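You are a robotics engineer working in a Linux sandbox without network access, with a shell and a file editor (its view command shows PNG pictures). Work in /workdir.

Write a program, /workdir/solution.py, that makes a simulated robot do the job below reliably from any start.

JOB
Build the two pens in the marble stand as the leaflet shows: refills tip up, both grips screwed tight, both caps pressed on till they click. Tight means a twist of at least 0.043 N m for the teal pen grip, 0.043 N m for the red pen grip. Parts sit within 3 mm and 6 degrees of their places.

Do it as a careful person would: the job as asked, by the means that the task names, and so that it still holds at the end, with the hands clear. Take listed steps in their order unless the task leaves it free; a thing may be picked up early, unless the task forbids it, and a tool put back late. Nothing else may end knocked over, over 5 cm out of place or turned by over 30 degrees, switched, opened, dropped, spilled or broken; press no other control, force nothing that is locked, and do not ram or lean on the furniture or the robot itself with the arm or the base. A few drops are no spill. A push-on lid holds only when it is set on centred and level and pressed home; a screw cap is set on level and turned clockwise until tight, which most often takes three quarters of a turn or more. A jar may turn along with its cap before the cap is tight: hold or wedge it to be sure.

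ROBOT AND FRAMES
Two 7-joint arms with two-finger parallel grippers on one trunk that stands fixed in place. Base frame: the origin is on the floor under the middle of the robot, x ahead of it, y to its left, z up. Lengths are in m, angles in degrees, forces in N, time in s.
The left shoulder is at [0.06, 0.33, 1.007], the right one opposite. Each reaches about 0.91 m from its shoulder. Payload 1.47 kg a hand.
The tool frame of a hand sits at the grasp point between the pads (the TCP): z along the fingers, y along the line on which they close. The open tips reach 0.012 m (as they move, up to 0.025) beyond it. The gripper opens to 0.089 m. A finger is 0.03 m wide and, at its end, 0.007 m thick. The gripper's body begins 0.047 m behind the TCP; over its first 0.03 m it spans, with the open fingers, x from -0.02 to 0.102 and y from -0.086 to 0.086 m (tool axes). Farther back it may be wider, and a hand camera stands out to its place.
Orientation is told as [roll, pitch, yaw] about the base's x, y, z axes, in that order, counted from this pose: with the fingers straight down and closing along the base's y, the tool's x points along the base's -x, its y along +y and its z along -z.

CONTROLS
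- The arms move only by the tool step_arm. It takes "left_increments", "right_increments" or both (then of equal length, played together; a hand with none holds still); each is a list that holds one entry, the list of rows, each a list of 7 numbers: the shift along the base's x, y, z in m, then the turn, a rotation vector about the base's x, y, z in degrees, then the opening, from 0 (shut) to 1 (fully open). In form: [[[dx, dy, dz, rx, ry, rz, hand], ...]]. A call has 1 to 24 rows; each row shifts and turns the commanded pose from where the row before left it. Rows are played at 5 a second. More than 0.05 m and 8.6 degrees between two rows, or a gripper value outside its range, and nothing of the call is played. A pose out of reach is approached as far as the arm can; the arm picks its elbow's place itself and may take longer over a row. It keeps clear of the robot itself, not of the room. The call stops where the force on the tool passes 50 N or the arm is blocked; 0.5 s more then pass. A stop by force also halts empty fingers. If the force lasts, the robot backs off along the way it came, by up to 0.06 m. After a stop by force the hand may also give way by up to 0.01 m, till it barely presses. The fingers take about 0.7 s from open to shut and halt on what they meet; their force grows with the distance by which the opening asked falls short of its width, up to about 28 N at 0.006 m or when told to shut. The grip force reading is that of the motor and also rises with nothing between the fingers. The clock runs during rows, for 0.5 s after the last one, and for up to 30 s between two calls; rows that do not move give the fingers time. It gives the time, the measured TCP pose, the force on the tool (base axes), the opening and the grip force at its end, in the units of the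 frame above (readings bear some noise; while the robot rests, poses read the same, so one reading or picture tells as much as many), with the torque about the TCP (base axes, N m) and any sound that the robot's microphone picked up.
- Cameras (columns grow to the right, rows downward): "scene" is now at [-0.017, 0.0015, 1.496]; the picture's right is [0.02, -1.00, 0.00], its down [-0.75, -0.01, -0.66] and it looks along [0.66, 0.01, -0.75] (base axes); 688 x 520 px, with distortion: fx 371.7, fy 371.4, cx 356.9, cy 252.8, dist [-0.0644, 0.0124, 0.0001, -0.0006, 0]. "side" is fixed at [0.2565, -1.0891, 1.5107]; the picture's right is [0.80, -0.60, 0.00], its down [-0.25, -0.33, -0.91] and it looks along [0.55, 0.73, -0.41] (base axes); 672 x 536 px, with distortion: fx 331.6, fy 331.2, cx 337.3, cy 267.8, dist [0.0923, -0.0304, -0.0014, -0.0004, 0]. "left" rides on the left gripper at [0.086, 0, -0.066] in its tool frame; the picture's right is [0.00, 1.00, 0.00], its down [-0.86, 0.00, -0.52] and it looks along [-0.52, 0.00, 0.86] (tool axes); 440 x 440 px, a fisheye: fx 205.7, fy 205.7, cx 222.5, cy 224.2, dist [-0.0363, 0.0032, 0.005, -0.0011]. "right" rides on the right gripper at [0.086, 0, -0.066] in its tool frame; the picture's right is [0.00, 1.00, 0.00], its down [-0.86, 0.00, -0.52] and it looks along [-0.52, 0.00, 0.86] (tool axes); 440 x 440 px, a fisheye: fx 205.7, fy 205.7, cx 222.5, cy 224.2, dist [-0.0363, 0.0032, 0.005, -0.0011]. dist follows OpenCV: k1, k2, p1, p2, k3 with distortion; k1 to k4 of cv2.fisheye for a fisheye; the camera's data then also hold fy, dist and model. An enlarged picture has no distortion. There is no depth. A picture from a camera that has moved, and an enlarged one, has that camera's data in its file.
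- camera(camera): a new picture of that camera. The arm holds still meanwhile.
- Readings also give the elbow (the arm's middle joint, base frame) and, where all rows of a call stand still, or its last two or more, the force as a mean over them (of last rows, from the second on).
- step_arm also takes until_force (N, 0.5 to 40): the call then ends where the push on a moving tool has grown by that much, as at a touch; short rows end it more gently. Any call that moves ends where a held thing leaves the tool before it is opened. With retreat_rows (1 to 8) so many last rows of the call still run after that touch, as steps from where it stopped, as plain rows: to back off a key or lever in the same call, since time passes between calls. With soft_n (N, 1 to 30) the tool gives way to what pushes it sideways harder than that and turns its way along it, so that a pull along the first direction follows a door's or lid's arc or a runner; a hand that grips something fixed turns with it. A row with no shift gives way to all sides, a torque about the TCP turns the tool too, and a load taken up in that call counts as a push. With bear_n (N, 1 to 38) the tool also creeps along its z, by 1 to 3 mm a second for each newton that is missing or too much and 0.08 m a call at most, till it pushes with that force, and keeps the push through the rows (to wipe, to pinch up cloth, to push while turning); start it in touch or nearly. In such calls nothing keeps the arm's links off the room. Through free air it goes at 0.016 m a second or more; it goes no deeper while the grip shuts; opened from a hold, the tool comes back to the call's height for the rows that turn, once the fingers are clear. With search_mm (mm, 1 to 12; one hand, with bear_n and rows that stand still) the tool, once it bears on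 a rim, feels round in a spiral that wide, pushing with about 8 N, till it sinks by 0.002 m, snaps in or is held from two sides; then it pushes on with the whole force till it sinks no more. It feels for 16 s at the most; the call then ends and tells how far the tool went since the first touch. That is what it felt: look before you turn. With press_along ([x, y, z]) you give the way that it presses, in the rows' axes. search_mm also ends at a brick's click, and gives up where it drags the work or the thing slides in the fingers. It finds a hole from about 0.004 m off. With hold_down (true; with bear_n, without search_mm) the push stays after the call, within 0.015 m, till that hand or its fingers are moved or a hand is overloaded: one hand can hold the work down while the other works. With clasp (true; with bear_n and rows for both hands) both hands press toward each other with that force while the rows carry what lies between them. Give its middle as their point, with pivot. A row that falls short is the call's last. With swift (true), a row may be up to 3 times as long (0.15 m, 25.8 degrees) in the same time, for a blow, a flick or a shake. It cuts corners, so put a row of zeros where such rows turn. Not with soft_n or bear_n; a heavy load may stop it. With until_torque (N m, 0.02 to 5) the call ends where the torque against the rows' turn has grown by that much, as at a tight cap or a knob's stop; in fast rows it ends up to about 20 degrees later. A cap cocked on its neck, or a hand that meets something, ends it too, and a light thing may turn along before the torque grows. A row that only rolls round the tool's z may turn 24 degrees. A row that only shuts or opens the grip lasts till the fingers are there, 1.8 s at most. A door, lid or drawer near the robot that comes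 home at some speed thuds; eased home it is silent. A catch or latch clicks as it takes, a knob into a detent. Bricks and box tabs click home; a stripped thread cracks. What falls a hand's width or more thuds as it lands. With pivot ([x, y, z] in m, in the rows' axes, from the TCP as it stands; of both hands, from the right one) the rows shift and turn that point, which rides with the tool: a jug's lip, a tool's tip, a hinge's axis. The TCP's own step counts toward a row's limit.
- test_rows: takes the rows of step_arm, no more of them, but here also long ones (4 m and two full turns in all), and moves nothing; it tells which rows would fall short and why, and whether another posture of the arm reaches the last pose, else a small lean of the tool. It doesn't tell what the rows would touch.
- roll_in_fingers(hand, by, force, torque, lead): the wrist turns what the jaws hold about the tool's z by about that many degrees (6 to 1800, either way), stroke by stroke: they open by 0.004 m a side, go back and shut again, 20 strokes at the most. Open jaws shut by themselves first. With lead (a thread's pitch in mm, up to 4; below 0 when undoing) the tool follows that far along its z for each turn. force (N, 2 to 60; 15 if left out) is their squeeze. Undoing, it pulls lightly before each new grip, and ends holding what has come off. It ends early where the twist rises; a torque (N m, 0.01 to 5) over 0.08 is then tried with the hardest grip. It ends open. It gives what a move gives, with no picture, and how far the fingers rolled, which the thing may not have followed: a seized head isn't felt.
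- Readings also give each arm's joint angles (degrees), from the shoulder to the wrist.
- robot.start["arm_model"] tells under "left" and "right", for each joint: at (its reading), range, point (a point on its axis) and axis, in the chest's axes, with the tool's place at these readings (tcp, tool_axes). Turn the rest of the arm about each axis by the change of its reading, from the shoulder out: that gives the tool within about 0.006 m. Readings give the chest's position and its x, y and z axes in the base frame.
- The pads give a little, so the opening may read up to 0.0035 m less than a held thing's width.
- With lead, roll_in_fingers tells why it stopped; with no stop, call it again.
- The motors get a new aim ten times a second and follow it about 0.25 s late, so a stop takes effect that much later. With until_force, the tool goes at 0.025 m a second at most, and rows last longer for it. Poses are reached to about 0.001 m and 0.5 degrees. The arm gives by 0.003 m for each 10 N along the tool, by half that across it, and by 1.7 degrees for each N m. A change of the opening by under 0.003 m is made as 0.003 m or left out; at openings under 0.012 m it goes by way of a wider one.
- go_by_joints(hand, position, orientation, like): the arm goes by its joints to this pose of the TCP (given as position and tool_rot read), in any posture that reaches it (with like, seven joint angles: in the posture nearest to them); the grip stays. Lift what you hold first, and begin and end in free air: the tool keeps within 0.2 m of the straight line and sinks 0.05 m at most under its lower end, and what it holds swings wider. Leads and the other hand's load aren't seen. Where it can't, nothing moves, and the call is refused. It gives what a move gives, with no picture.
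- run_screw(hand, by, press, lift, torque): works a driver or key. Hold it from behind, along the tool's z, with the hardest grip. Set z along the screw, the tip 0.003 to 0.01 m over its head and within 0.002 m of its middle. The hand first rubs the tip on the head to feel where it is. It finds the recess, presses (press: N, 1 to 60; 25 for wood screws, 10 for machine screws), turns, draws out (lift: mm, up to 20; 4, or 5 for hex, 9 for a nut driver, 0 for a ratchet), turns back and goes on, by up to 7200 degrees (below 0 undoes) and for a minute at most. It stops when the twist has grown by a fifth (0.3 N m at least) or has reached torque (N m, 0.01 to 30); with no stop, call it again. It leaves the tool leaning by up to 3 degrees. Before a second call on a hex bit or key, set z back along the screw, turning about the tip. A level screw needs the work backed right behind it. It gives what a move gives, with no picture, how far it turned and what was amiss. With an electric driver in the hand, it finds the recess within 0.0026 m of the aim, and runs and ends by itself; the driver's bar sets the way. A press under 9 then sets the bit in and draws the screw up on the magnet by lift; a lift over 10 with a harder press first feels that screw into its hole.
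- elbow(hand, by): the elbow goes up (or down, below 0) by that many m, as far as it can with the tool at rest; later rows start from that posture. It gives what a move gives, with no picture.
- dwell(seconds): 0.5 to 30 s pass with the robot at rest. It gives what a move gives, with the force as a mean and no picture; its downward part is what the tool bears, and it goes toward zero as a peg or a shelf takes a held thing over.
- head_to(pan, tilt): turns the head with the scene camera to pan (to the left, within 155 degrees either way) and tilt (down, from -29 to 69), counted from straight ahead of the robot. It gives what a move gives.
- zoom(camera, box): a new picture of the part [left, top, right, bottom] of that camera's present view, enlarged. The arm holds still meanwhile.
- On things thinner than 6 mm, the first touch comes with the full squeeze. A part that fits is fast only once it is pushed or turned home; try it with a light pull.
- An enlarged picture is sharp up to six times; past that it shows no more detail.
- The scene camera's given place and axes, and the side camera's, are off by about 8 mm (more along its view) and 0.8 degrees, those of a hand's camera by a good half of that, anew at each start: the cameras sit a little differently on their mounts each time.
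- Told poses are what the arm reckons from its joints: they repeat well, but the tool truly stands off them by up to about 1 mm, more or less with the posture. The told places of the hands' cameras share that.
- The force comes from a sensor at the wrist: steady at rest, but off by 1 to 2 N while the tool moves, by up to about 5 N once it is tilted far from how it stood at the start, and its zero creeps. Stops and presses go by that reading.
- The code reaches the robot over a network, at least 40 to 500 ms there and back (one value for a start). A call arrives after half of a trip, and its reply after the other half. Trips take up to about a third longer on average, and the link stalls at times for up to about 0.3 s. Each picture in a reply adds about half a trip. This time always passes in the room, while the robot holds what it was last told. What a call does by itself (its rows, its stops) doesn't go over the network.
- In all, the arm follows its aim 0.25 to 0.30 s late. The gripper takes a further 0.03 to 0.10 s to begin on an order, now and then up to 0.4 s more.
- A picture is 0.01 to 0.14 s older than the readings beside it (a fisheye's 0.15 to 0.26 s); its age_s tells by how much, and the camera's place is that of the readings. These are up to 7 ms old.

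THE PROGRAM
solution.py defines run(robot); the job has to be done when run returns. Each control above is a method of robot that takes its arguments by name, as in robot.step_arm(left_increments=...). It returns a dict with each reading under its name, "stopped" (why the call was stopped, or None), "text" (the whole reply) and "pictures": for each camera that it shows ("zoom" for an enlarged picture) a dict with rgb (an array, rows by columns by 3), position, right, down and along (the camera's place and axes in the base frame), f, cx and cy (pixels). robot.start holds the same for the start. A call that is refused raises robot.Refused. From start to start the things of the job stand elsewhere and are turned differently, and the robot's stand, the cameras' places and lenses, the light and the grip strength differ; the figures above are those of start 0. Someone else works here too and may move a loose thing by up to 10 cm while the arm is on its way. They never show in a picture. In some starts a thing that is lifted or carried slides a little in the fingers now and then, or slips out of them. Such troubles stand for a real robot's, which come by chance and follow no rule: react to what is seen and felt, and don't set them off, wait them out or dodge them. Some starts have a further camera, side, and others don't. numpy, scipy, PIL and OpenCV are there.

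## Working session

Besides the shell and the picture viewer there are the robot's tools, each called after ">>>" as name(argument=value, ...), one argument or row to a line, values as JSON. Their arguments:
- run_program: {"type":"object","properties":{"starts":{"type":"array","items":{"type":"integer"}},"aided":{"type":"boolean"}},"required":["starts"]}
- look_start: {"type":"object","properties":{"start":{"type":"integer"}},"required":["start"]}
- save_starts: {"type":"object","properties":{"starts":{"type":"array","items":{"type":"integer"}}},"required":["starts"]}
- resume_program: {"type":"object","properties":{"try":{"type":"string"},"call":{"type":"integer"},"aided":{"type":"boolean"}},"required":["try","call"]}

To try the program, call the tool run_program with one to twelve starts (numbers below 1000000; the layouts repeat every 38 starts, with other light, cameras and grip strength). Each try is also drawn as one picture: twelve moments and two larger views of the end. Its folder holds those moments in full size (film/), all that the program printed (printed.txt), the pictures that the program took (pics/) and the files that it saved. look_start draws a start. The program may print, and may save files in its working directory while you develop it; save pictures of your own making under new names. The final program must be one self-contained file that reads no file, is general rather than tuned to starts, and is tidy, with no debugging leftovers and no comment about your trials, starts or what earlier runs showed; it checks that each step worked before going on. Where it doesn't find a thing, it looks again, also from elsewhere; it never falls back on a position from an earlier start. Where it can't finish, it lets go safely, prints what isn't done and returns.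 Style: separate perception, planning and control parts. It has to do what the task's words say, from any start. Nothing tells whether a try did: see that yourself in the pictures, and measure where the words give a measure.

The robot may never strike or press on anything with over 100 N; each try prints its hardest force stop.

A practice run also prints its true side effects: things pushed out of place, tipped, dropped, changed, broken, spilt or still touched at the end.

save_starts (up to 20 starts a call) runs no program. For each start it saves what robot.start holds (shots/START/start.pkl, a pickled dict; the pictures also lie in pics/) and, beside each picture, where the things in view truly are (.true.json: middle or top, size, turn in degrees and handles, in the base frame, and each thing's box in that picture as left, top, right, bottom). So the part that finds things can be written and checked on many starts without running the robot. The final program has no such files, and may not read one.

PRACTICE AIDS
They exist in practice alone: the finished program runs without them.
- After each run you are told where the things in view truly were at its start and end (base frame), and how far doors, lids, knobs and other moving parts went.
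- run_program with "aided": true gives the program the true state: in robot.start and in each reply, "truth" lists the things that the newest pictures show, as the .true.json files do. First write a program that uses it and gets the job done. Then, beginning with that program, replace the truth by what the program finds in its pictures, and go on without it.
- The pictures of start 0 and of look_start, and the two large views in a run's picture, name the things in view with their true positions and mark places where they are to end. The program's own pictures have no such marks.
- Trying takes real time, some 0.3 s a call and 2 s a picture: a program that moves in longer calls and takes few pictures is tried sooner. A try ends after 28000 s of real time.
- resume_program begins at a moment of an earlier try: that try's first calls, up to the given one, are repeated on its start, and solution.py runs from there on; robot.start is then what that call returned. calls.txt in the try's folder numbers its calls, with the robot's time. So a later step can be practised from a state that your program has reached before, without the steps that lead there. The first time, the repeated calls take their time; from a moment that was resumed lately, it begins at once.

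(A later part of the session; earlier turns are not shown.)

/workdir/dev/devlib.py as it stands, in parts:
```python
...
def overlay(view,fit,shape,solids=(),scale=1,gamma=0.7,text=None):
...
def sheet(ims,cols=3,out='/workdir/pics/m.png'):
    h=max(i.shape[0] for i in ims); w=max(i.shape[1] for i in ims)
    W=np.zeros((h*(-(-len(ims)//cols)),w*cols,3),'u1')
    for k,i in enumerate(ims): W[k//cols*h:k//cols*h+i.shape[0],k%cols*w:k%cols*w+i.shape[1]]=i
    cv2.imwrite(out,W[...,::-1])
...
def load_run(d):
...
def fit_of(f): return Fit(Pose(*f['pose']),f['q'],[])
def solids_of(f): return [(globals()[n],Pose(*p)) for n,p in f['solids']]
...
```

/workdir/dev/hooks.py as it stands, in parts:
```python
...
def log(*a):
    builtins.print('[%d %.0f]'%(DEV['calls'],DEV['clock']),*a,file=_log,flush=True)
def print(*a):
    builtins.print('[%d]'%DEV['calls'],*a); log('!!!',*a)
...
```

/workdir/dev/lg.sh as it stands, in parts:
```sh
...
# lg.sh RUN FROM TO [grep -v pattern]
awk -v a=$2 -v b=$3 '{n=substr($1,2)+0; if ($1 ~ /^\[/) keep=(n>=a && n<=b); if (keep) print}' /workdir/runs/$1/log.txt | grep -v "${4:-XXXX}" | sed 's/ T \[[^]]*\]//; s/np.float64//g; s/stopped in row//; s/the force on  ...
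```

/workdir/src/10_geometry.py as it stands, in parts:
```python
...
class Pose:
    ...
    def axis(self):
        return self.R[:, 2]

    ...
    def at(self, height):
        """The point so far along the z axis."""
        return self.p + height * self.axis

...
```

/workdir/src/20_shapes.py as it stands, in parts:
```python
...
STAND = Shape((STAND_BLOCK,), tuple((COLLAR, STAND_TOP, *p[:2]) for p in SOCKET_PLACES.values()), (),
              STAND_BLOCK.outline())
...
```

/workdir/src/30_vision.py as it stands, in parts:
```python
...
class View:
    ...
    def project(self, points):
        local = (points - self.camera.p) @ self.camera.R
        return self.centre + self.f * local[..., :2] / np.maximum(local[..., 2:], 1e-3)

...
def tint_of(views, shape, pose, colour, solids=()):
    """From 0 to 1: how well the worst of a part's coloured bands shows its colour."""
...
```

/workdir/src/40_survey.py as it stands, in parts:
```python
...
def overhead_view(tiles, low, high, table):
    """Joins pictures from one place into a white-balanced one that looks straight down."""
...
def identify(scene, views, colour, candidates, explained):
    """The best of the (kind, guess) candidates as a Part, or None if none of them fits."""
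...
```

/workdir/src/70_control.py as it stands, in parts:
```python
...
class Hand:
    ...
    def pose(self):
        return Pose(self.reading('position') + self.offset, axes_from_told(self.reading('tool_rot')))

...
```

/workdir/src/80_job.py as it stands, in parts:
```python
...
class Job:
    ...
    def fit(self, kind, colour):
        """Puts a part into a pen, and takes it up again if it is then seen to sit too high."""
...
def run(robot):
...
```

>>> run_program(
  starts=[192,193,195,197,201,208,209,212,214,215,216,218],
  aided=true,
)

```text
start 192: the program ran to its end; ended at 1335 s after 619 calls; force stops 0; side effects: none; picture: runs/028_start192/film.png
truly, at the start (base frame, m): teal pen barrel middle [0.628, 0.183, 0.794], turned -71.0 degrees; brass ring middle [0.463, -0.203, 0.744], turned -42.0 degrees; pen refill middle [0.559, 0.214, 0.809], turned -71.0 degrees; red pen barrel middle [0.611, 0.232, 0.794], turned -71.0 degrees; brass ring middle [0.543, -0.106, 0.744], turned -178.0 degrees; pen refill middle [0.576, 0.165, 0.809], turned -71.0 degrees; teal pen grip middle [0.507, 0.196, 0.78], turned -71.0 degrees; teal pen cap middle [0.6, 0.043, 0.748], turned -169.0 degrees; red pen grip middle [0.524, 0.147, 0.78], turned -71.0 degrees; red pen cap middle [0.475, 0.039, 0.748], turned -155.0 degrees; peg board middle [0.62, -0.2, 0.752], turned -90.0 degrees; marble pen stand middle [0.67, -0.015, 0.76], turned -90.0 degrees; barrel rack middle [0.568, 0.19, 0.754], turned -71.0 degrees
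truly, at the end (base frame, m): teal pen barrel middle [0.671, 0.03, 0.796], turned -30.0 degrees; brass ring middle [0.671, 0.03, 0.84], turned -20.0 degrees; pen refill middle [0.671, 0.03, 0.816], turned -72.0 degrees; red pen barrel middle [0.671, -0.06, 0.796], turned -150.0 degrees; brass ring middle [0.671, -0.061, 0.84], turned 133.0 degrees; pen refill middle [0.671, -0.061, 0.816], turned -165.0 degrees; teal pen grip middle [0.671, 0.03, 0.859], turned -99.0 degrees; teal pen cap middle [0.6, 0.043, 0.748], turned -169.0 degrees; red pen grip middle [0.524, 0.147, 0.78], turned -71.0 degrees; red pen cap middle [0.475, 0.039, 0.748], turned -155.0 degrees; leaflet middle [0.546, 0.68, 0.873], turned 90.0 degrees
[88] Trouble with getting the teal pen's barrel put in place: injected drop.
[264] Trouble with getting the red pen's ring put in place: injected drop.
[330] Trouble with getting the teal pen's refill put in place: injected drop.
[423] Trouble with getting the red pen's refill put in place: the fingers did not close on the refill.
[461] Trouble with getting the red pen's refill put in place: no hand can get at the part.
[563] Trouble with getting the teal pen's grip put in place: injected drop.
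clock 1334.8 calls 619

start 193: the program ran to its end; ended at 901 s after 467 calls; force stops 0; side effects: none; picture: runs/028_start193/film.png
truly, at the start (base frame, m): teal pen barrel middle [0.744, 0.081, 0.794], turned -103.0 degrees; brass ring middle [0.558, -0.23, 0.744], turned 118.0 degrees; pen refill middle [0.703, 0.144, 0.809], turned -103.0 degrees; red pen barrel middle [0.756, 0.132, 0.794], turned -103.0 degrees; brass ring middle [0.631, -0.112, 0.744], turned -71.0 degrees; pen refill middle [0.691, 0.094, 0.809], turned -103.0 degrees; teal pen grip middle [0.649, 0.157, 0.78], turned -103.0 degrees; teal pen cap middle [0.669, -0.247, 0.748], turned 104.0 degrees; red pen grip middle [0.637, 0.107, 0.78], turned -103.0 degrees; red pen cap middle [0.576, -0.107, 0.748], turned 38.0 degrees; barrel rack middle [0.697, 0.119, 0.754], turned -103.0 degrees; marble pen stand middle [0.72, -0.115, 0.76], turned -90.0 degrees; diamond border block middle [0.76, 0.31, 0.752], turned 89.0 degrees
truly, at the end (base frame, m): teal pen barrel middle [0.72, -0.071, 0.796], turned -150.0 degrees; brass ring middle [0.72, -0.071, 0.84], turned 138.0 degrees; pen refill middle [0.72, -0.16, 0.816], turned 45.0 degrees; red pen barrel middle [0.72, -0.16, 0.796], turned -150.0 degrees; brass ring middle [0.72, -0.16, 0.84], turned -78.0 degrees; pen refill middle [0.721, -0.071, 0.816], turned -118.0 degrees; teal pen grip middle [0.72, -0.071, 0.859], turned -148.0 degrees; teal pen cap middle [0.669, -0.247, 0.748], turned 104.0 degrees; red pen grip middle [0.637, 0.107, 0.78], turned -103.0 degrees; red pen cap middle [0.576, -0.107, 0.748], turned 38.0 degrees; leaflet middle [0.596, 0.58, 0.873], turned 90.0 degrees
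[90] Trouble with getting the teal pen's barrel put in place: injected drop.
[197] Trouble with getting the red pen's ring put in place: injected drop.
[262] Trouble with getting the teal pen's refill put in place: injected drop.
[287] Trouble with getting the teal pen's refill put in place: the refill is not where it was.
[348] Trouble with getting the red pen's refill put in place: the fingers met something beside the refill.
[422] Trouble with getting the teal pen's grip put in place: injected drop.
clock 901.1 calls 467

start 195: the program ran to its end; ended at 911 s after 438 calls; force stops 0; side effects: none; picture: runs/028_start195/film.png
truly, at the start (base frame, m): teal pen barrel middle [0.606, 0.296, 0.794], turned -58.0 degrees; brass ring middle [0.474, -0.075, 0.744], turned -151.0 degrees; pen refill middle [0.532, 0.312, 0.809], turned -58.0 degrees; red pen barrel middle [0.579, 0.34, 0.794], turned -58.0 degrees; brass ring middle [0.478, 0.133, 0.744], turned 84.0 degrees; pen refill middle [0.559, 0.267, 0.809], turned -58.0 degrees; teal pen grip middle [0.485, 0.283, 0.78], turned -58.0 degrees; teal pen cap middle [0.616, -0.182, 0.748], turned -21.0 degrees; red pen grip middle [0.512, 0.238, 0.78], turned -58.0 degrees; red pen cap middle [0.479, 0.044, 0.748], turned -59.0 degrees; peg board middle [0.57, -0.1, 0.752], turned -90.0 degrees; barrel rack middle [0.545, 0.289, 0.754], turned -58.0 degrees; marble pen stand middle [0.62, 0.085, 0.76], turned -90.0 degrees; diamond border block middle [0.66, 0.51, 0.752], turned 89.0 degrees; letter w block middle [0.729, 0.434, 0.752], turned 86.0 degrees; leaflet middle [0.833, 0.075, 0.873], turned -96.0 degrees
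truly, at the end (base frame, m): teal pen barrel middle [0.62, 0.13, 0.796], turned -90.0 degrees; brass ring middle [0.62, 0.129, 0.84], turned -148.0 degrees; pen refill middle [0.62, 0.04, 0.816], turned 46.0 degrees; red pen barrel middle [0.62, 0.04, 0.796], turned -90.0 degrees; brass ring middle [0.621, 0.04, 0.84], turned 35.0 degrees; pen refill middle [0.62, 0.13, 0.816], turned -75.0 degrees; teal pen grip middle [0.62, 0.13, 0.859], turned -42.0 degrees; teal pen cap middle [0.616, -0.182, 0.748], turned -21.0 degrees; red pen grip middle [0.512, 0.238, 0.78], turned -58.0 degrees; red pen cap middle [0.479, 0.044, 0.748], turned -59.0 degrees; barrel rack middle [0.545, 0.289, 0.754], turned -58.0 degrees
[86] Trouble with getting the teal pen's barrel put in place: injected drop.
[165] Trouble with getting the teal pen's ring put in place: the ring is not where it was.
[227] Trouble with getting the red pen's ring put in place: injected drop.
[289] Trouble with getting the teal pen's refill put in place: injected drop.
[390] Trouble with getting the teal pen's grip put in place: injected drop.
clock 910.6 calls 438

start 197: the program ran to its end; ended at 728 s after 397 calls; force stops 0; side effects: none; picture: runs/028_start197/film.png
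truly, at the start (base frame, m): teal pen barrel middle [0.638, 0.172, 0.794], turned -78.0 degrees; brass ring middle [0.476, -0.171, 0.744], turned 126.0 degrees; pen refill middle [0.573, 0.211, 0.809], turned -78.0 degrees; red pen barrel middle [0.626, 0.222, 0.794], turned -78.0 degrees; brass ring middle [0.56, 0.004, 0.744], turned 163.0 degrees; pen refill middle [0.584, 0.16, 0.809], turned -78.0 degrees; teal pen grip middle [0.519, 0.199, 0.78], turned -78.0 degrees; teal pen cap middle [0.463, -0.05, 0.748], turned -147.0 degrees; red pen grip middle [0.53, 0.148, 0.78], turned -78.0 degrees; red pen cap middle [0.56, -0.052, 0.748], turned -117.0 degrees; barrel rack middle [0.578, 0.185, 0.754], turned -78.0 degrees; peg board middle [0.62, -0.2, 0.752], turned -90.0 degrees; diamond border block middle [0.71, 0.41, 0.752], turned 89.0 degrees; marble pen stand middle [0.67, -0.015, 0.76], turned -90.0 degrees; letter w block middle [0.779, 0.334, 0.752], turned 86.0 degrees
truly, at the end (base frame, m): teal pen barrel middle [0.67, 0.03, 0.796], turned -90.0 degrees; brass ring middle [0.67, 0.03, 0.84], turned 152.0 degrees; pen refill middle [0.671, -0.06, 0.816], turned 38.0 degrees; red pen barrel middle [0.67, -0.06, 0.796], turned -150.0 degrees; brass ring middle [0.671, -0.06, 0.84], turned 102.0 degrees; pen refill middle [0.669, 0.03, 0.816], turned -108.0 degrees; teal pen grip middle [0.67, 0.03, 0.859], turned -100.0 degrees; teal pen cap middle [0.463, -0.05, 0.748], turned -147.0 degrees; red pen grip middle [0.529, 0.148, 0.78], turned -77.0 degrees; red pen cap middle [0.56, -0.052, 0.748], turned -117.0 degrees; leaflet middle [0.546, 0.68, 0.873], turned 90.0 degrees
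[83] Trouble with getting the teal pen's barrel put in place: injected drop.
[196] Trouble with getting the red pen's ring put in place: injected drop.
[257] Trouble with getting the teal pen's refill put in place: injected drop.
[349] Trouble with getting the teal pen's grip put in place: injected drop.
clock 727.7 calls 397

start 201: the program ran to its end; ended at 1062 s after 684 calls; force stops 0; side effects: none; picture: runs/028_start201/film.png
truly, at the start (base frame, m): teal pen barrel middle [0.684, 0.175, 0.794], turned -98.0 degrees; brass ring middle [0.528, 0.118, 0.744], turned -69.0 degrees; pen refill middle [0.636, 0.234, 0.809], turned -98.0 degrees; red pen barrel middle [0.691, 0.226, 0.794], turned -98.0 degrees; brass ring middle [0.56, 0.033, 0.744], turned 43.0 degrees; pen refill middle [0.629, 0.182, 0.809], turned -98.0 degrees; teal pen grip middle [0.582, 0.241, 0.78], turned -98.0 degrees; teal pen cap middle [0.612, -0.137, 0.749], turned 48.0 degrees; red pen grip middle [0.575, 0.19, 0.78], turned -98.0 degrees; red pen cap middle [0.536, -0.028, 0.748], turned -49.0 degrees; leaflet middle [0.546, 0.68, 0.873], turned 90.0 degrees; peg board middle [0.554, -0.196, 0.752], turned -103.0 degrees; diamond border block middle [0.71, 0.41, 0.752], turned 89.0 degrees; barrel rack middle [0.633, 0.208, 0.754], turned -98.0 degrees; marble pen stand middle [0.67, -0.015, 0.76], turned -90.0 degrees
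truly, at the end (base frame, m): teal pen barrel middle [0.67, 0.03, 0.796], turned -89.0 degrees; brass ring middle [0.534, 0.113, 0.75], turned -121.0 degrees; pen refill middle [0.636, 0.234, 0.809], turned -98.0 degrees; red pen barrel middle [0.67, -0.06, 0.796], turned -150.0 degrees; brass ring middle [0.67, 0.03, 0.84], turned 34.0 degrees; pen refill middle [0.629, 0.182, 0.809], turned -98.0 degrees; teal pen grip middle [0.582, 0.241, 0.78], turned -98.0 degrees; teal pen cap middle [0.612, -0.137, 0.749], turned 48.0 degrees; red pen grip middle [0.574, 0.19, 0.78], turned -98.0 degrees; red pen cap middle [0.536, -0.028, 0.748], turned -49.0 degrees; leaflet middle [0.546, 0.68, 0.873], turned 90.0 degrees
[89] Trouble with getting the teal pen's barrel put in place: injected drop.
[203] Trouble with getting the red pen's ring put in place: injected drop.
[299] Trouble with getting the red pen's ring put in place: the part was not found.
[395] Trouble with getting the red pen's ring put in place: the part was not found.
[490] Trouble with getting the red pen's ring put in place: the part was not found.
[587] Trouble with getting the red pen's ring put in place: the part was not found.
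[682] Trouble with getting the red pen's ring put in place: the part was not found.
[684] Not done: the red pen's ring put in place.
[684] Not done: the teal pen's refill put in place.
[684] Not done: the red pen's refill put in place.
[684] Not done: the teal pen's grip put in place.
clock 1061.6 calls 684

start 208: the program ran to its end; ended at 937 s after 559 calls; force stops 0; side effects: none; picture: runs/028_start208/film.png
truly, at the start (base frame, m): teal pen barrel middle [0.682, 0.232, 0.794], turned -117.0 degrees; brass ring middle [0.611, 0.132, 0.744], turned -73.0 degrees; pen refill middle [0.657, 0.304, 0.809], turned -117.0 degrees; red pen barrel middle [0.706, 0.278, 0.794], turned -117.0 degrees; brass ring middle [0.573, -0.02, 0.744], turned 113.0 degrees; pen refill middle [0.633, 0.258, 0.809], turned -117.0 degrees; teal pen grip middle [0.608, 0.329, 0.78], turned -117.0 degrees; teal pen cap middle [0.663, 0.106, 0.748], turned -170.0 degrees; red pen grip middle [0.584, 0.283, 0.78], turned -117.0 degrees; red pen cap middle [0.698, -0.028, 0.748], turned 68.0 degrees; peg board middle [0.72, -0.1, 0.752], turned -90.0 degrees; barrel rack middle [0.645, 0.281, 0.754], turned -117.0 degrees; marble pen stand middle [0.77, 0.085, 0.76], turned -90.0 degrees
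truly, at the end (base frame, m): teal pen barrel middle [0.77, 0.13, 0.796], turned -90.0 degrees; brass ring middle [0.77, 0.04, 0.84], turned 131.0 degrees; pen refill middle [0.77, 0.041, 0.816], turned 56.0 degrees; red pen barrel middle [0.77, 0.04, 0.796], turned -90.0 degrees; brass ring middle [0.77, 0.13, 0.84], turned 133.0 degrees; pen refill middle [0.77, 0.129, 0.816], turned -122.0 degrees; teal pen grip middle [0.77, 0.13, 0.859], turned 178.0 degrees; teal pen cap middle [0.655, 0.104, 0.748], turned -167.0 degrees; red pen grip middle [0.584, 0.283, 0.78], turned -117.0 degrees; red pen cap middle [0.698, -0.028, 0.748], turned 68.0 degrees
[84] Trouble with getting the teal pen's barrel put in place: injected drop.
[192] Trouble with getting the red pen's ring put in place: injected drop.
[253] Trouble with getting the teal pen's refill put in place: injected drop.
[316] Trouble with getting the red pen's refill put in place: the fingers did not close on the refill.
[399] Trouble with getting the teal pen's grip put in place: injected drop.
[422] Trouble with getting the teal pen's grip put in place: the part was not found.
[458] Trouble with getting the teal pen's grip put in place: the fingers did not close on the grip.
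[486] Trouble with getting the teal pen's grip put in place: the grip is not where it was.
[508] Trouble with getting the teal pen's grip put in place: the part was not found.
clock 936.7 calls 559

start 209: the program ran to its end; ended at 830 s after 460 calls; force stops 0; side effects: none; picture: runs/028_start209/film.png
truly, at the start (base frame, m): teal pen barrel middle [0.771, 0.245, 0.794], turned -85.0 degrees; brass ring middle [0.579, -0.033, 0.744], turned -95.0 degrees; pen refill middle [0.711, 0.292, 0.809], turned -85.0 degrees; red pen barrel middle [0.766, 0.297, 0.794], turned -85.0 degrees; brass ring middle [0.607, -0.076, 0.744], turned -154.0 degrees; pen refill middle [0.716, 0.24, 0.809], turned -85.0 degrees; teal pen grip middle [0.657, 0.287, 0.78], turned -85.0 degrees; teal pen cap middle [0.685, 0.098, 0.748], turned -173.0 degrees; red pen grip middle [0.661, 0.235, 0.78], turned -85.0 degrees; red pen cap middle [0.652, 0.042, 0.748], turned 94.0 degrees; barrel rack middle [0.714, 0.266, 0.754], turned -85.0 degrees
truly, at the end (base frame, m): teal pen barrel middle [0.77, 0.129, 0.796], turned -150.0 degrees; brass ring middle [0.769, 0.129, 0.84], turned -75.0 degrees; pen refill middle [0.77, 0.13, 0.816], turned -89.0 degrees; red pen barrel middle [0.77, 0.04, 0.796], turned -90.0 degrees; brass ring middle [0.77, 0.04, 0.84], turned 39.0 degrees; pen refill middle [0.769, 0.04, 0.816], turned 62.0 degrees; teal pen grip middle [0.77, 0.129, 0.859], turned -69.0 degrees; teal pen cap middle [0.685, 0.098, 0.748], turned -173.0 degrees; red pen grip middle [0.661, 0.235, 0.78], turned -85.0 degrees; red pen cap middle [0.652, 0.042, 0.748], turned 94.0 degrees
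[89] Trouble with getting the teal pen's barrel put in place: injected drop.
[197] Trouble with getting the teal pen's ring put in place: the left hand did not arrive: stopped in row 5 (left hand): the held thing left the tool; the commanded pose is now the measured one.
[263] Trouble with getting the red pen's ring put in place: injected drop.
[324] Trouble with getting the teal pen's refill put in place: injected drop.
[412] Trouble with getting the teal pen's grip put in place: injected drop.
clock 830.0 calls 460

start 212: the program ran to its end; ended at 821 s after 501 calls; force stops 0; side effects: none; picture: runs/028_start212/film.png
truly, at the start (base frame, m): teal pen barrel middle [0.665, 0.271, 0.794], turned -61.0 degrees; brass ring middle [0.487, 0.123, 0.744], turned -121.0 degrees; pen refill middle [0.592, 0.291, 0.809], turned -61.0 degrees; red pen barrel middle [0.64, 0.317, 0.794], turned -61.0 degrees; brass ring middle [0.716, -0.16, 0.744], turned 150.0 degrees; pen refill middle [0.617, 0.245, 0.809], turned -61.0 degrees; teal pen grip middle [0.544, 0.264, 0.78], turned -61.0 degrees; teal pen cap middle [0.535, 0.014, 0.748], turned 129.0 degrees; red pen grip middle [0.569, 0.219, 0.78], turned -61.0 degrees; red pen cap middle [0.505, 0.056, 0.748], turned 139.0 degrees; barrel rack middle [0.604, 0.268, 0.754], turned -61.0 degrees; peg board middle [0.62, -0.1, 0.752], turned -90.0 degrees; marble pen stand middle [0.67, 0.085, 0.76], turned -90.0 degrees; diamond border block middle [0.71, 0.51, 0.752], turned 89.0 degrees; letter w block middle [0.779, 0.434, 0.752], turned 86.0 degrees; letter w block middle [0.779, 0.512, 0.752], turned 87.0 degrees
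truly, at the end (base frame, m): teal pen barrel middle [0.67, 0.129, 0.796], turned -90.0 degrees; brass ring middle [0.67, 0.04, 0.84], turned -126.0 degrees; pen refill middle [0.67, 0.13, 0.816], turned -68.0 degrees; red pen barrel middle [0.67, 0.04, 0.796], turned -91.0 degrees; brass ring middle [0.67, 0.129, 0.84], turned 150.0 degrees; pen refill middle [0.664, 0.083, 0.783], turned 24.0 degrees; teal pen grip middle [0.544, 0.264, 0.78], turned -61.0 degrees; teal pen cap middle [0.535, 0.014, 0.748], turned 129.0 degrees; red pen grip middle [0.569, 0.218, 0.78], turned -61.0 degrees; red pen cap middle [0.505, 0.056, 0.748], turned 139.0 degrees
[84] Trouble with getting the teal pen's barrel put in place: injected drop.
[201] Trouble with getting the red pen's ring put in place: injected drop.
[263] Trouble with getting the teal pen's refill put in place: injected drop.
[343] Trouble with getting the red pen's refill put in place: the part was not found.
[373] Trouble with getting the red pen's refill put in place: no hand can get at the part.
[404] Trouble with getting the red pen's refill put in place: the refill is not where it was.
[436] Trouble with getting the red pen's refill put in place: no hand can get at the part.
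[467] Trouble with getting the red pen's refill put in place: no hand can get at the part.
[499] Trouble with getting the red pen's refill put in place: no hand can get at the part.
[501] Not done: the red pen's refill put in place.
[501] Not done: the teal pen's grip put in place.
clock 820.9 calls 501

start 214: the program ran to its end; ended at 978 s after 621 calls; force stops 0; side effects: none; picture: runs/028_start214/film.png
truly, at the start (base frame, m): teal pen barrel middle [0.634, 0.089, 0.794], turned -98.0 degrees; brass ring middle [0.581, 0.007, 0.744], turned 140.0 degrees; pen refill middle [0.587, 0.149, 0.809], turned -98.0 degrees; red pen barrel middle [0.641, 0.141, 0.794], turned -98.0 degrees; brass ring middle [0.493, 0.019, 0.744], turned 29.0 degrees; pen refill middle [0.579, 0.098, 0.809], turned -98.0 degrees; teal pen grip middle [0.533, 0.157, 0.78], turned -98.0 degrees; teal pen cap middle [0.532, -0.164, 0.748], turned -54.0 degrees; red pen grip middle [0.525, 0.106, 0.78], turned -98.0 degrees; red pen cap middle [0.548, -0.068, 0.748], turned -49.0 degrees; marble pen stand middle [0.67, -0.065, 0.76], turned -90.0 degrees; peg board middle [0.62, -0.25, 0.752], turned -90.0 degrees; barrel rack middle [0.583, 0.123, 0.754], turned -98.0 degrees
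truly, at the end (base frame, m): teal pen barrel middle [0.67, -0.02, 0.796], turned -90.0 degrees; brass ring middle [0.67, -0.02, 0.84], turned 129.0 degrees; pen refill middle [0.67, -0.019, 0.816], turned -107.0 degrees; red pen barrel middle [0.67, -0.11, 0.796], turned -150.0 degrees; brass ring middle [0.67, -0.11, 0.84], turned 3.0 degrees; pen refill middle [0.542, 0.032, 0.743], turned 55.0 degrees; teal pen grip middle [0.533, 0.157, 0.78], turned -98.0 degrees; teal pen cap middle [0.532, -0.164, 0.748], turned -54.0 degrees; red pen grip middle [0.525, 0.106, 0.78], turned -98.0 degrees; red pen cap middle [0.548, -0.068, 0.748], turned -49.0 degrees; leaflet middle [0.546, 0.63, 0.873], turned 90.0 degrees
[86] Trouble with getting the teal pen's barrel put in place: injected drop.
[202] Trouble with getting the red pen's ring put in place: injected drop.
[264] Trouble with getting the teal pen's refill put in place: injected drop.
[292] Trouble with getting the teal pen's refill put in place: the refill is not where it was.
[348] Trouble with getting the red pen's refill put in place: the refill is not where it was.
[407] Trouble with getting the red pen's refill put in place: the refill is not where it was.
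[469] Trouble with getting the red pen's refill put in place: the refill is not where it was.
[529] Trouble with getting the red pen's refill put in place: the refill is not where it was.
[589] Trouble with getting the red pen's refill put in place: the refill is not where it was.
[618] Trouble with getting the red pen's refill put in place: the refill is not where it was.
[621] Not done: the red pen's refill put in place.
[621] Not done: the teal pen's grip put in place.
clock 977.9 calls 621

start 215: the program ran to its end; ended at 795 s after 634 calls; force stops 0; side effects: none; picture: runs/028_start215/film.png
truly, at the start (base frame, m): teal pen barrel middle [0.735, 0.195, 0.794], turned -79.0 degrees; brass ring middle [0.689, -0.191, 0.744], turned 105.0 degrees; pen refill middle [0.671, 0.236, 0.809], turned -79.0 degrees; red pen barrel middle [0.725, 0.246, 0.794], turned -79.0 degrees; brass ring middle [0.545, -0.017, 0.744], turned 118.0 degrees; pen refill middle [0.681, 0.185, 0.809], turned -79.0 degrees; teal pen grip middle [0.617, 0.225, 0.78], turned -79.0 degrees; teal pen cap middle [0.606, 0.052, 0.748], turned 28.0 degrees; red pen grip middle [0.627, 0.174, 0.78], turned -79.0 degrees; red pen cap middle [0.503, -0.057, 0.748], turned 47.0 degrees; barrel rack middle [0.676, 0.21, 0.754], turned -79.0 degrees; peg board middle [0.584, -0.115, 0.752], turned -107.0 degrees
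truly, at the end (base frame, m): teal pen barrel middle [0.72, 0.08, 0.796], turned -90.0 degrees; brass ring middle [0.687, -0.184, 0.75], turned -161.0 degrees; pen refill middle [0.67, 0.236, 0.809], turned -79.0 degrees; red pen barrel middle [0.72, -0.01, 0.796], turned -90.0 degrees; brass ring middle [0.721, 0.08, 0.84], turned 158.0 degrees; pen refill middle [0.68, 0.184, 0.809], turned -79.0 degrees; teal pen grip middle [0.616, 0.225, 0.78], turned -79.0 degrees; teal pen cap middle [0.606, 0.052, 0.748], turned 28.0 degrees; red pen grip middle [0.626, 0.174, 0.78], turned -79.0 degrees; red pen cap middle [0.503, -0.057, 0.748], turned 47.0 degrees
[85] Trouble with getting the teal pen's barrel put in place: injected drop.
[197] Trouble with getting the red pen's ring put in place: injected drop.
[295] Trouble with getting the red pen's ring put in place: the part was not found.
[391] Trouble with getting the red pen's ring put in place: the part was not found.
[433] Trouble with getting the red pen's ring put in place: the ring is not where it was.
[534] Trouble with getting the red pen's ring put in place: the part was not found.
[633] Trouble with getting the red pen's ring put in place: the part was not found.
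[634] Not done: the red pen's ring put in place.
[634] Not done: the teal pen's refill put in place.
[634] Not done: the red pen's refill put in place.
[634] Not done: the teal pen's grip put in place.
clock 794.6 calls 634

start 216: the program ran to its end; ended at 873 s after 436 calls; force stops 0; side effects: none; picture: runs/028_start216/film.png
truly, at the start (base frame, m): teal pen barrel middle [0.683, 0.128, 0.794], turned -101.0 degrees; brass ring middle [0.706, -0.261, 0.744], turned -12.0 degrees; pen refill middle [0.64, 0.189, 0.809], turned -101.0 degrees; red pen barrel middle [0.694, 0.179, 0.794], turned -101.0 degrees; brass ring middle [0.537, 0.055, 0.744], turned -66.0 degrees; pen refill middle [0.629, 0.138, 0.809], turned -101.0 degrees; teal pen grip middle [0.586, 0.2, 0.78], turned -101.0 degrees; teal pen cap middle [0.599, -0.151, 0.748], turned 35.0 degrees; red pen grip middle [0.576, 0.149, 0.78], turned -101.0 degrees; red pen cap middle [0.693, -0.32, 0.748], turned 90.0 degrees; peg board middle [0.62, -0.25, 0.752], turned -90.0 degrees; marble pen stand middle [0.67, -0.065, 0.76], turned -90.0 degrees; barrel rack middle [0.635, 0.164, 0.754], turned -101.0 degrees; diamond border block middle [0.71, 0.36, 0.752], turned 89.0 degrees; leaflet middle [0.546, 0.63, 0.873], turned 90.0 degrees; letter w block middle [0.779, 0.284, 0.752], turned 86.0 degrees
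truly, at the end (base frame, m): teal pen barrel middle [0.67, -0.02, 0.796], turned -152.0 degrees; brass ring middle [0.671, -0.11, 0.84], turned 63.0 degrees; pen refill middle [0.67, -0.019, 0.816], turned -108.0 degrees; red pen barrel middle [0.67, -0.11, 0.796], turned -150.0 degrees; brass ring middle [0.67, -0.02, 0.84], turned -76.0 degrees; pen refill middle [0.671, -0.11, 0.816], turned -44.0 degrees; teal pen grip middle [0.67, -0.02, 0.859], turned -99.0 degrees; teal pen cap middle [0.599, -0.151, 0.748], turned 35.0 degrees; red pen grip middle [0.576, 0.149, 0.78], turned -101.0 degrees; red pen cap middle [0.693, -0.32, 0.748], turned 90.0 degrees; leaflet middle [0.546, 0.63, 0.873], turned 90.0 degrees
[85] Trouble with getting the teal pen's barrel put in place: injected drop.
[194] Trouble with getting the red pen's ring put in place: injected drop.
[256] Trouble with getting the teal pen's refill put in place: injected drop.
[284] Trouble with getting the teal pen's refill put in place: the refill is not where it was.
[388] Trouble with getting the teal pen's grip put in place: injected drop.
clock 872.4 calls 436

start 218: the program ran to its end; ended at 776 s after 450 calls; force stops 0; side effects: none; picture: runs/028_start218/film.png
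truly, at the start (base frame, m): teal pen barrel middle [0.607, 0.177, 0.794], turned -113.0 degrees; brass ring middle [0.541, 0.041, 0.744], turned -145.0 degrees; pen refill middle [0.577, 0.246, 0.809], turned -113.0 degrees; red pen barrel middle [0.628, 0.225, 0.794], turned -113.0 degrees; brass ring middle [0.519, -0.038, 0.744], turned 38.0 degrees; pen refill middle [0.557, 0.199, 0.809], turned -113.0 degrees; teal pen grip middle [0.527, 0.268, 0.78], turned -113.0 degrees; teal pen cap middle [0.701, -0.08, 0.748], turned 154.0 degrees; red pen grip middle [0.506, 0.221, 0.78], turned -113.0 degrees; red pen cap middle [0.569, -0.067, 0.748], turned -87.0 degrees; marble pen stand middle [0.67, 0.035, 0.76], turned -90.0 degrees; peg board middle [0.605, -0.152, 0.752], turned -74.0 degrees; barrel rack middle [0.567, 0.223, 0.754], turned -113.0 degrees; leaflet middle [0.898, 0.06, 0.873], turned -78.0 degrees
truly, at the end (base frame, m): teal pen barrel middle [0.67, 0.08, 0.796], turned -90.0 degrees; brass ring middle [0.67, 0.08, 0.84], turned -145.0 degrees; pen refill middle [0.67, -0.011, 0.816], turned 105.0 degrees; red pen barrel middle [0.67, -0.01, 0.796], turned -90.0 degrees; brass ring middle [0.67, -0.01, 0.84], turned -88.0 degrees; pen refill middle [0.671, 0.079, 0.816], turned -133.0 degrees; teal pen grip middle [0.67, 0.08, 0.859], turned -130.0 degrees; teal pen cap middle [0.701, -0.08, 0.748], turned 154.0 degrees; red pen grip middle [0.506, 0.221, 0.78], turned -113.0 degrees; red pen cap middle [0.569, -0.067, 0.748], turned -87.0 degrees; leaflet middle [0.546, 0.73, 0.873], turned 90.0 degrees
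[86] Trouble with getting the teal pen's barrel put in place: injected drop.
[198] Trouble with getting the red pen's ring put in place: injected drop.
[265] Trouble with getting the teal pen's refill put in place: injected drop.
[334] Trouble with getting the red pen's refill put in place: the left hand did not arrive: stopped in row 4 (left hand): the held thing left the tool; the commanded pose is now the measured one.
[405] Trouble with getting the teal pen's grip put in place: injected drop.
clock 776.2 calls 450
```

```bash
cd /workdir; for s in 192 193 214 216 208; do echo == $s; grep -h "<< refind.*refill\|Trouble.*refill\|None refill\|<< survey" runs/028_start$s/log.txt | awk '/Trouble.*refill.*inj/{f=1} f' | sed 's/np.float64//g; s/, /,/g' | grep -v "<< survey\|809\.[0-9]\] ax" | cut -c1-150 | head -24; done
```

```text
== 192
[330 649] !!! Trouble with getting the teal pen's refill put in place: injected drop.
      None refill [653.3,126.3,766.0] ax [ 0.23  0.93 -0.28]
[390 764] << refind ([559.3,214.6,809.0],[('pen refill',[559.0,214.0,809.0],-71.0,0)])
[392 766] << refind ([559.1,214.4,809.1],[('pen refill',[559.0,214.0,809.0],-71.0,0)])
[416 824] << refind ([653.6,127.3,766.0],[('pen refill',[653.0,126.0,762.0],12.0,110)])
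[418 827] << refind ([653.6,126.7,765.9],[('pen refill',[653.0,126.0,762.0],12.0,110)])
[423 837] !!! Trouble with getting the red pen's refill put in place: the fingers did not close on the refill.
      None refill [640.4,34.0,736.8] ax [-0.05 -0.87 -0.49]
[461 920] !!! Trouble with getting the red pen's refill put in place: no hand can get at the part.
      None refill [653.7,127.1,767.3] ax [ 0.23  0.93 -0.29]
[491 983] << refind ([649.4,112.9,758.0],[('pen refill',[653.0,126.0,762.0],12.0,110)])
[493 986] << refind ([647.9,106.9,755.8],[('pen refill',[653.0,126.0,762.0],12.0,110)])
== 193
[262 478] !!! Trouble with getting the teal pen's refill put in place: injected drop.
[287 520] << refind (None,[('pen refill',[691.0,94.0,809.0],-103.0,0)])
[287 520] !!! Trouble with getting the teal pen's refill put in place: the refill is not where it was.
      None refill [630.6,-28.8,739.1] ax [-1.   -0.08  0.01]
[314 575] << refind ([692.2,94.3,809.3],[('pen refill',[691.0,94.0,809.0],-103.0,0)])
[317 578] << refind ([692.4,93.9,809.3],[('pen refill',[691.0,94.0,809.0],-103.0,0)])
[340 636] << refind ([633.4,-30.1,739.1],[('pen refill',[631.0,-28.0,743.0],-85.0,90)])
[342 639] << refind ([635.9,-28.3,739.1],[('pen refill',[631.0,-28.0,743.0],-85.0,90)])
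[348 649] !!! Trouble with getting the red pen's refill put in place: the fingers met something beside the refill.
      None refill [631.6,-28.4,743.3] ax [-1.   -0.08 -0.  ]
[382 716] << refind ([630.3,-30.5,743.3],[('pen refill',[631.0,-28.0,743.0],-85.0,90)])
[384 720] << refind ([631.6,-29.0,743.1],[('pen refill',[631.0,-28.0,743.0],-85.0,90)])
== 214
[264 406] !!! Trouble with getting the teal pen's refill put in place: injected drop.
[292 455] << refind (None,[('pen refill',[587.0,149.0,809.0],-98.0,0)])
[292 455] !!! Trouble with getting the teal pen's refill put in place: the refill is not where it was.
      None refill [629.4,46.6,767.7] ax [-0.1   0.96 -0.26]
[321 504] << refind ([587.3,148.9,809.3],[('pen refill',[587.0,149.0,809.0],-98.0,0)])
[324 506] << refind ([587.5,149.2,809.3],[('pen refill',[587.0,149.0,809.0],-98.0,0)])
[348 555] << refind (None,[('pen refill',[670.0,-19.0,816.0],-107.0,0)])
[348 555] !!! Trouble with getting the red pen's refill put in place: the refill is not where it was.
      None refill [630.9,52.5,765.2] ax [-0.09  0.98 -0.2 ]
[407 644] << refind (None,[('pen refill',[670.0,-19.0,816.0],-107.0,0)])
[407 644] !!! Trouble with getting the red pen's refill put in place: the refill is not where it was.
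      None refill [631.1,51.9,764.8] ax [-0.08  0.97 -0.21]
[469 733] << refind (None,[('pen refill',[670.0,-19.0,816.0],-107.0,0)])
[469 733] !!! Trouble with getting the red pen's refill put in place: the refill is not where it was.
      None refill [630.9,49.5,781.2] ax [-0.07  1.   -0.03]
[529 828] << refind (None,[('pen refill',[635.0,-6.0,843.0],-102.0,0)])
[529 828] !!! Trouble with getting the red pen's refill put in place: the refill is not where it was.
      None refill [630.6,52.3,764.9] ax [-0.09  0.98 -0.2 ]
[589 922] << refind (None,[('pen refill',[670.0,-19.0,816.0],-107.0,0)])
[589 922] !!! Trouble with getting the red pen's refill put in place: the refill is not where it was.
      None refill [685.2,-24.0,783.2] ax [ 0.95 -0.32 -0.  ]
[618 965] << refind (None,[('pen refill',[670.0,-19.0,816.0],-107.0,0)])
[618 965] !!! Trouble with getting the red pen's refill put in place: the refill is not where it was.
== 216
[256 492] !!! Trouble with getting the teal pen's refill put in place: injected drop.
      None refill [639.8,189.2,808.8] ax [0. 0. 1.]
      None refill [629.5,138.3,808.8] ax [0. 0. 1.]
[284 549] << refind (None,[('pen refill',[640.0,189.0,809.0],-101.0,0)])
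[284 549] !!! Trouble with getting the teal pen's refill put in place: the refill is not where it was.
      None refill [639.8,189.5,808.8] ax [0. 0. 1.]
      None refill [695.6,65.4,742.8] ax [0.94 0.34 0.  ]
[315 615] << refind ([640.1,189.9,808.8],[('pen refill',[640.0,189.0,809.0],-101.0,0)])
[317 618] << refind ([640.1,189.9,808.8],[('pen refill',[640.0,189.0,809.0],-101.0,0)])
[346 682] << refind ([695.4,66.1,742.7],[('pen refill',[696.0,64.0,743.0],-70.0,90)])
[348 685] << refind ([697.4,64.9,742.7],[('pen refill',[696.0,64.0,743.0],-70.0,90)])
== 208
[253 410] !!! Trouble with getting the teal pen's refill put in place: injected drop.
      None refill [671.5,92.8,743.0] ax [ 0.25 -0.97 -0.  ]
[281 448] << refind ([632.9,257.4,809.0],[('pen refill',[633.0,258.0,809.0],-117.0,0)])
[283 449] << refind ([633.7,257.2,809.1],[('pen refill',[633.0,258.0,809.0],-117.0,0)])
[306 491] << refind ([672.2,92.4,743.0],[('pen refill',[673.0,94.0,743.0],14.0,90)])
[308 493] << refind ([670.4,98.5,739.1],[('pen refill',[673.0,94.0,743.0],14.0,90)])
[316 504] !!! Trouble with getting the red pen's refill put in place: the fingers did not close on the refill.
      None refill [671.9,93.1,743.0] ax [ 0.24 -0.97 -0.  ]
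[344 558] << refind ([670.7,92.1,743.0],[('pen refill',[672.0,94.0,743.0],14.0,90)])
[346 561] << refind ([670.6,92.8,742.9],[('pen refill',[672.0,94.0,743.0],14.0,90)])
[361 586] << refind ([589.7,23.0,743.0],[('pen refill',[590.0,25.0,743.0],90.0,90)])
[363 589] << refind ([589.8,25.1,742.7],[('pen refill',[590.0,25.0,743.0],90.0,90)])
```

View /workdir/runs/028_start212/film.png

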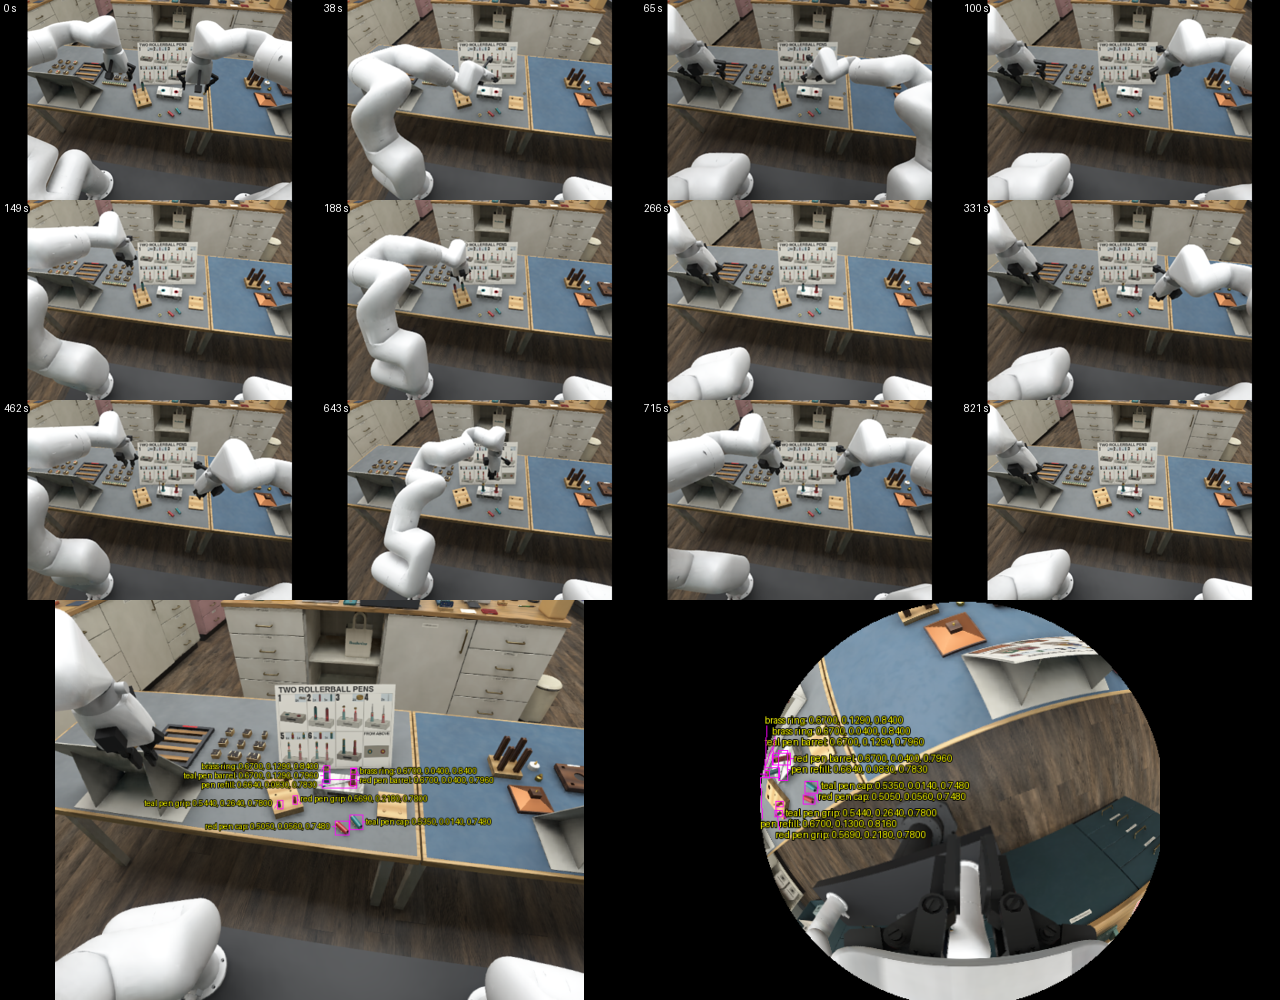

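```bash
cd /workdir && cat > dev/t_loose.py <<'EOF'
# all identify() groups of a shape, compared with the truth
exec(open('/workdir/dev/devlib.py').read())
from multiprocessing import Pool
NAME=sys.argv[2]; S=globals()[NAME]
def work(run):
    V,F=load_run(run); out=[]
    for i,a in enumerate(F[:-3]):
        b=F[i+1]
        if a['shape']==b['shape']==NAME and len(b['tags'])==2 and 'o' not in b['tags'] and abs(a['free'][0][1]-.006)<1e-9:
            vs=[V[t] for t in b['tags']]; pose=Pose(*b['pose']); q=[F[i+2]['q'],F[i+3]['q']]
            T=[np.array(t['centre']) for v in vs for t in (v.truth or []) if NAME.lower() in t['name'] and 'rack' not in t['name']]
            d=min([t-pose.at(S.length/2) for t in T],key=np.linalg.norm,default=np.ones(3))
            tint=tint_of(vs,S,pose,a['colour'],solids_of(a)); Q=.7*max(q)+.3*np.mean(q)
            ims=[]
            for v,f in zip(vs,F[i+2:i+4]):
                im=overlay(v,fit_of(f),S,solids_of(a),text='%s %d %.2f'%(run[-3:],v.tag,f['q'])); ims.append(cv2.resize(im,(330,330)))
            out.append((run[-8:],b['tags'],(d*1000).round(1),q,Q,tint,pose.axis.round(2),ims))
    return out
R=sum(Pool(2).map(work,sorted(glob.glob('/workdir/runs/%s*'%sys.argv[1]))),[])
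pickle.dump(R,open('/tmp/loose.pkl','wb'))
for k,r in enumerate(R):
    if r[4]>.4 and r[5]>.1 or np.linalg.norm(r[2])<20: print(k,r[0],r[1],'true-fit',r[2],np.round(r[3],2),'Q %.2f tint %.2f'%r[4:6],r[6])
EOF
python3 dev/t_loose.py 028 REFILL
```

```text
1 start192 [359, 360] true-fit [11.  87.2 15. ] [0.29 0.46] Q 0.44 tint 0.18 [-0.15 -0.99  0.07]
2 start192 [375, 376] true-fit [-0.3 -0.3 -4. ] [0.79 0.75] Q 0.79 tint 0.99 [ 0.23  0.93 -0.28]
4 start192 [451, 452] true-fit [29.6 -3.  79.2] [0.26 0.58] Q 0.53 tint 0.49 [-0.05 -0.87 -0.49]
5 start192 [476, 477] true-fit [-0.7 -1.1 -5.3] [0.77 0.78] Q 0.78 tint 0.88 [ 0.23  0.93 -0.29]
6 start193 [301, 302] true-fit [0.4 0.8 3.9] [0.86 0.6 ] Q 0.82 tint 0.79 [-1.   -0.08  0.01]
7 start193 [363, 364] true-fit [-0.6  0.4  2.3] [0.9  0.93] Q 0.92 tint 0.79 [-1.   -0.08 -0.01]
8 start195 [304, 305] true-fit [-0.4  1.7  1.2] [0.84 0.81] Q 0.83 tint 0.87 [ 0.55 -0.84  0.  ]
9 start197 [272, 273] true-fit [-1.6 -0.4  3.6] [0.39 0.53] Q 0.51 tint 1.00 [-0.51  0.84  0.17]
10 start208 [268, 269] true-fit [ 1.5  1.2 -0.7] [0.77 0.83] Q 0.82 tint 0.73 [ 0.25 -0.97  0.  ]
11 start208 [331, 332] true-fit [0.1 0.9 3. ] [0.73 0.81] Q 0.80 tint 0.97 [ 0.24 -0.97 -0.04]
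12 start209 [339, 340] true-fit [ 0.9 -0.1  1.7] [0.91 0.84] Q 0.90 tint 0.87 [-0.94 -0.34 -0.03]
13 start212 [357, 358] true-fit [-0.9  1.1 -2. ] [0.79 0.8 ] Q 0.80 tint 1.00 [ 0.4  -0.91  0.02]
14 start212 [388, 389] true-fit [-1.9  0.4  0.7] [0.82 0.7 ] Q 0.80 tint 0.87 [ 0.41 -0.91 -0.01]
15 start212 [418, 419] true-fit [ 1.4  1.8 -2.4] [0.75 0.83] Q 0.82 tint 0.90 [ 0.37 -0.93  0.04]
16 start212 [451, 452] true-fit [-0.8  0.1  2.4] [0.83 0.82] Q 0.82 tint 0.87 [ 0.41 -0.91 -0.01]
17 start212 [482, 483] true-fit [-1.6  1.5 -2.5] [0.73 0.76] Q 0.76 tint 0.98 [ 0.41 -0.91  0.02]
18 start214 [306, 307] true-fit [  3.6 -52.6  75.3] [0.18 0.67] Q 0.59 tint 0.41 [-0.1   0.96 -0.26]
19 start214 [363, 364] true-fit [ -1.8 -59.   34.4] [0.09 0.87] Q 0.76 tint 0.12 [ 0.63  0.77 -0.1 ]
20 start214 [377, 378] true-fit [39.3 48.4 31.6] [0.46 0.39] Q 0.45 tint 0.19 [-0.07 -1.    0.03]
21 start214 [393, 394] true-fit [ 39.1 -71.5  50.8] [0.  0.9] Q 0.76 tint 0.31 [-0.09  0.98 -0.2 ]
22 start214 [421, 422] true-fit [46.6 47.3 28.7] [0.45 0.42] Q 0.45 tint 0.32 [-0.18 -0.98  0.04]
23 start214 [423, 424] true-fit [ -1.6 -59.4  33.2] [0.1  0.89] Q 0.78 tint 0.13 [ 0.63  0.77 -0.07]
24 start214 [437, 438] true-fit [39.9 47.1 27. ] [0.47 0.38] Q 0.46 tint 0.22 [-0.07 -1.    0.07]
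25 start214 [453, 454] true-fit [ 38.9 -70.9  51.2] [0.   0.89] Q 0.76 tint 0.35 [-0.08  0.97 -0.21]
26 start214 [484, 485] true-fit [ -1.2 -59.3  34.9] [0.08 0.85] Q 0.74 tint 0.12 [ 0.63  0.77 -0.09]
28 start214 [514, 515] true-fit [  4.1 -55.5  61.8] [0.18 0.65] Q 0.58 tint 0.37 [-0.07  1.   -0.03]
29 start214 [544, 545] true-fit [ -1.4 -59.2  34.3] [0.11 0.92] Q 0.79 tint 0.11 [ 0.63  0.77 -0.1 ]
30 start214 [558, 559] true-fit [38.6 48.  37.8] [0.46 0.45] Q 0.46 tint 0.15 [-0.05 -1.   -0.06]
31 start214 [574, 575] true-fit [ 39.4 -71.3  51.1] [0.   0.87] Q 0.74 tint 0.28 [-0.09  0.98 -0.2 ]
32 start214 [604, 605] true-fit [-15.2   5.   29.3] [0.71 0.15] Q 0.62 tint 0.27 [ 0.95 -0.32  0.04]
33 start216 [300, 301] true-fit [ 0.4 -1.4  3.2] [0.88 0.91] Q 0.90 tint 0.75 [ 0.94  0.34 -0.02]
34 start218 [281, 282] true-fit [ 1.3  0.3 -0.9] [0.88 0.8 ] Q 0.87 tint 0.73 [ 0.03 -1.    0.01]
35 start218 [350, 351] true-fit [ 1.1 -0.3 -2.5] [0.88 0.75] Q 0.86 tint 0.64 [ 0.05 -1.    0.03]
```

```bash
cd /workdir && cat >> dev/devlib.py <<'EOF'
def survey_calls(run):
    """[(call number of the last tile, stand pose)] of each survey"""
    V,F=load_run(run); out=[]; L=open('/workdir/runs/%s/log.txt'%run).read(); byn={f['n']:f for f in F}
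    for m in re.finditer(r"\[(\d+) \d+\]   fit(\d+) STAND .*\['o'\]",L):
        f=byn[int(m.group(2))]
        if len(f['free'])==2 and (not out or out[-1][0]!=int(m.group(1))): out.append((int(m.group(1)),Pose(*f['guess'])))
    return V,F,out
def overheads(V,n,stand):
    low,high=stand.p[:2]+(-0.26,-0.31),stand.p[:2]+(0.17,0.36)
    return [overhead_view([V[n-3+2*k],V[n-2+2*k]],low,high,stand.p[2]) for k in (0,1)]
EOF
cat > dev/a31.py <<'EOF'
exec(open('/workdir/dev/devlib.py').read())
ims=[]
for run,after,word in [a.split(':') for a in sys.argv[1:]]:
    V,F,S=survey_calls(run); S=[s for s in S if s[0]>int(after)][:2]
    for n,stand in S:
        T=[t for k in range(n-3,n+1) for t in V[k].truth if word in t['name'] and t['centre'][2]<.79 and t.get('tilt',0) not in(0,180)]
        if not T: print(run,n,'none'); continue
        print(run,n,T[0]['centre'],T[0]['yaw'],T[0]['tilt'])
        for o in overheads(V,n,stand):
            c=o.project(np.array(T[0]['centre'])); s=150 if word=='refill' else 70
            ims.append(cv2.resize(cv2.getRectSubPix(np.clip(o.rgb,0,255).astype('u1'),(s,s),tuple(map(float,c))),(330,330),interpolation=cv2.INTER_CUBIC)); cv2.putText(ims[-1],'%s %d'%(run[-3:],n),(5,15),0,.5,(255,255,0))
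sheet(ims,4)
EOF
python3 dev/a31.py 028_start214:264:refill 028_start201:203:ring 028_start215:197:ring 028_start208:399:grip
```

```text
028_start214 273 none
028_start214 299 none
028_start201 211 [0.534, 0.113, 0.75] -121.0 90
028_start201 239 [0.534, 0.113, 0.75] -121.0 90
028_start215 206 [0.687, -0.184, 0.75] -161.0 90
028_start215 234 [0.687, -0.184, 0.75] -161.0 90
028_start208 408 [0.611, 0.342, 0.774] -10.0 90
028_start208 430 [0.611, 0.342, 0.774] -10.0 90
```

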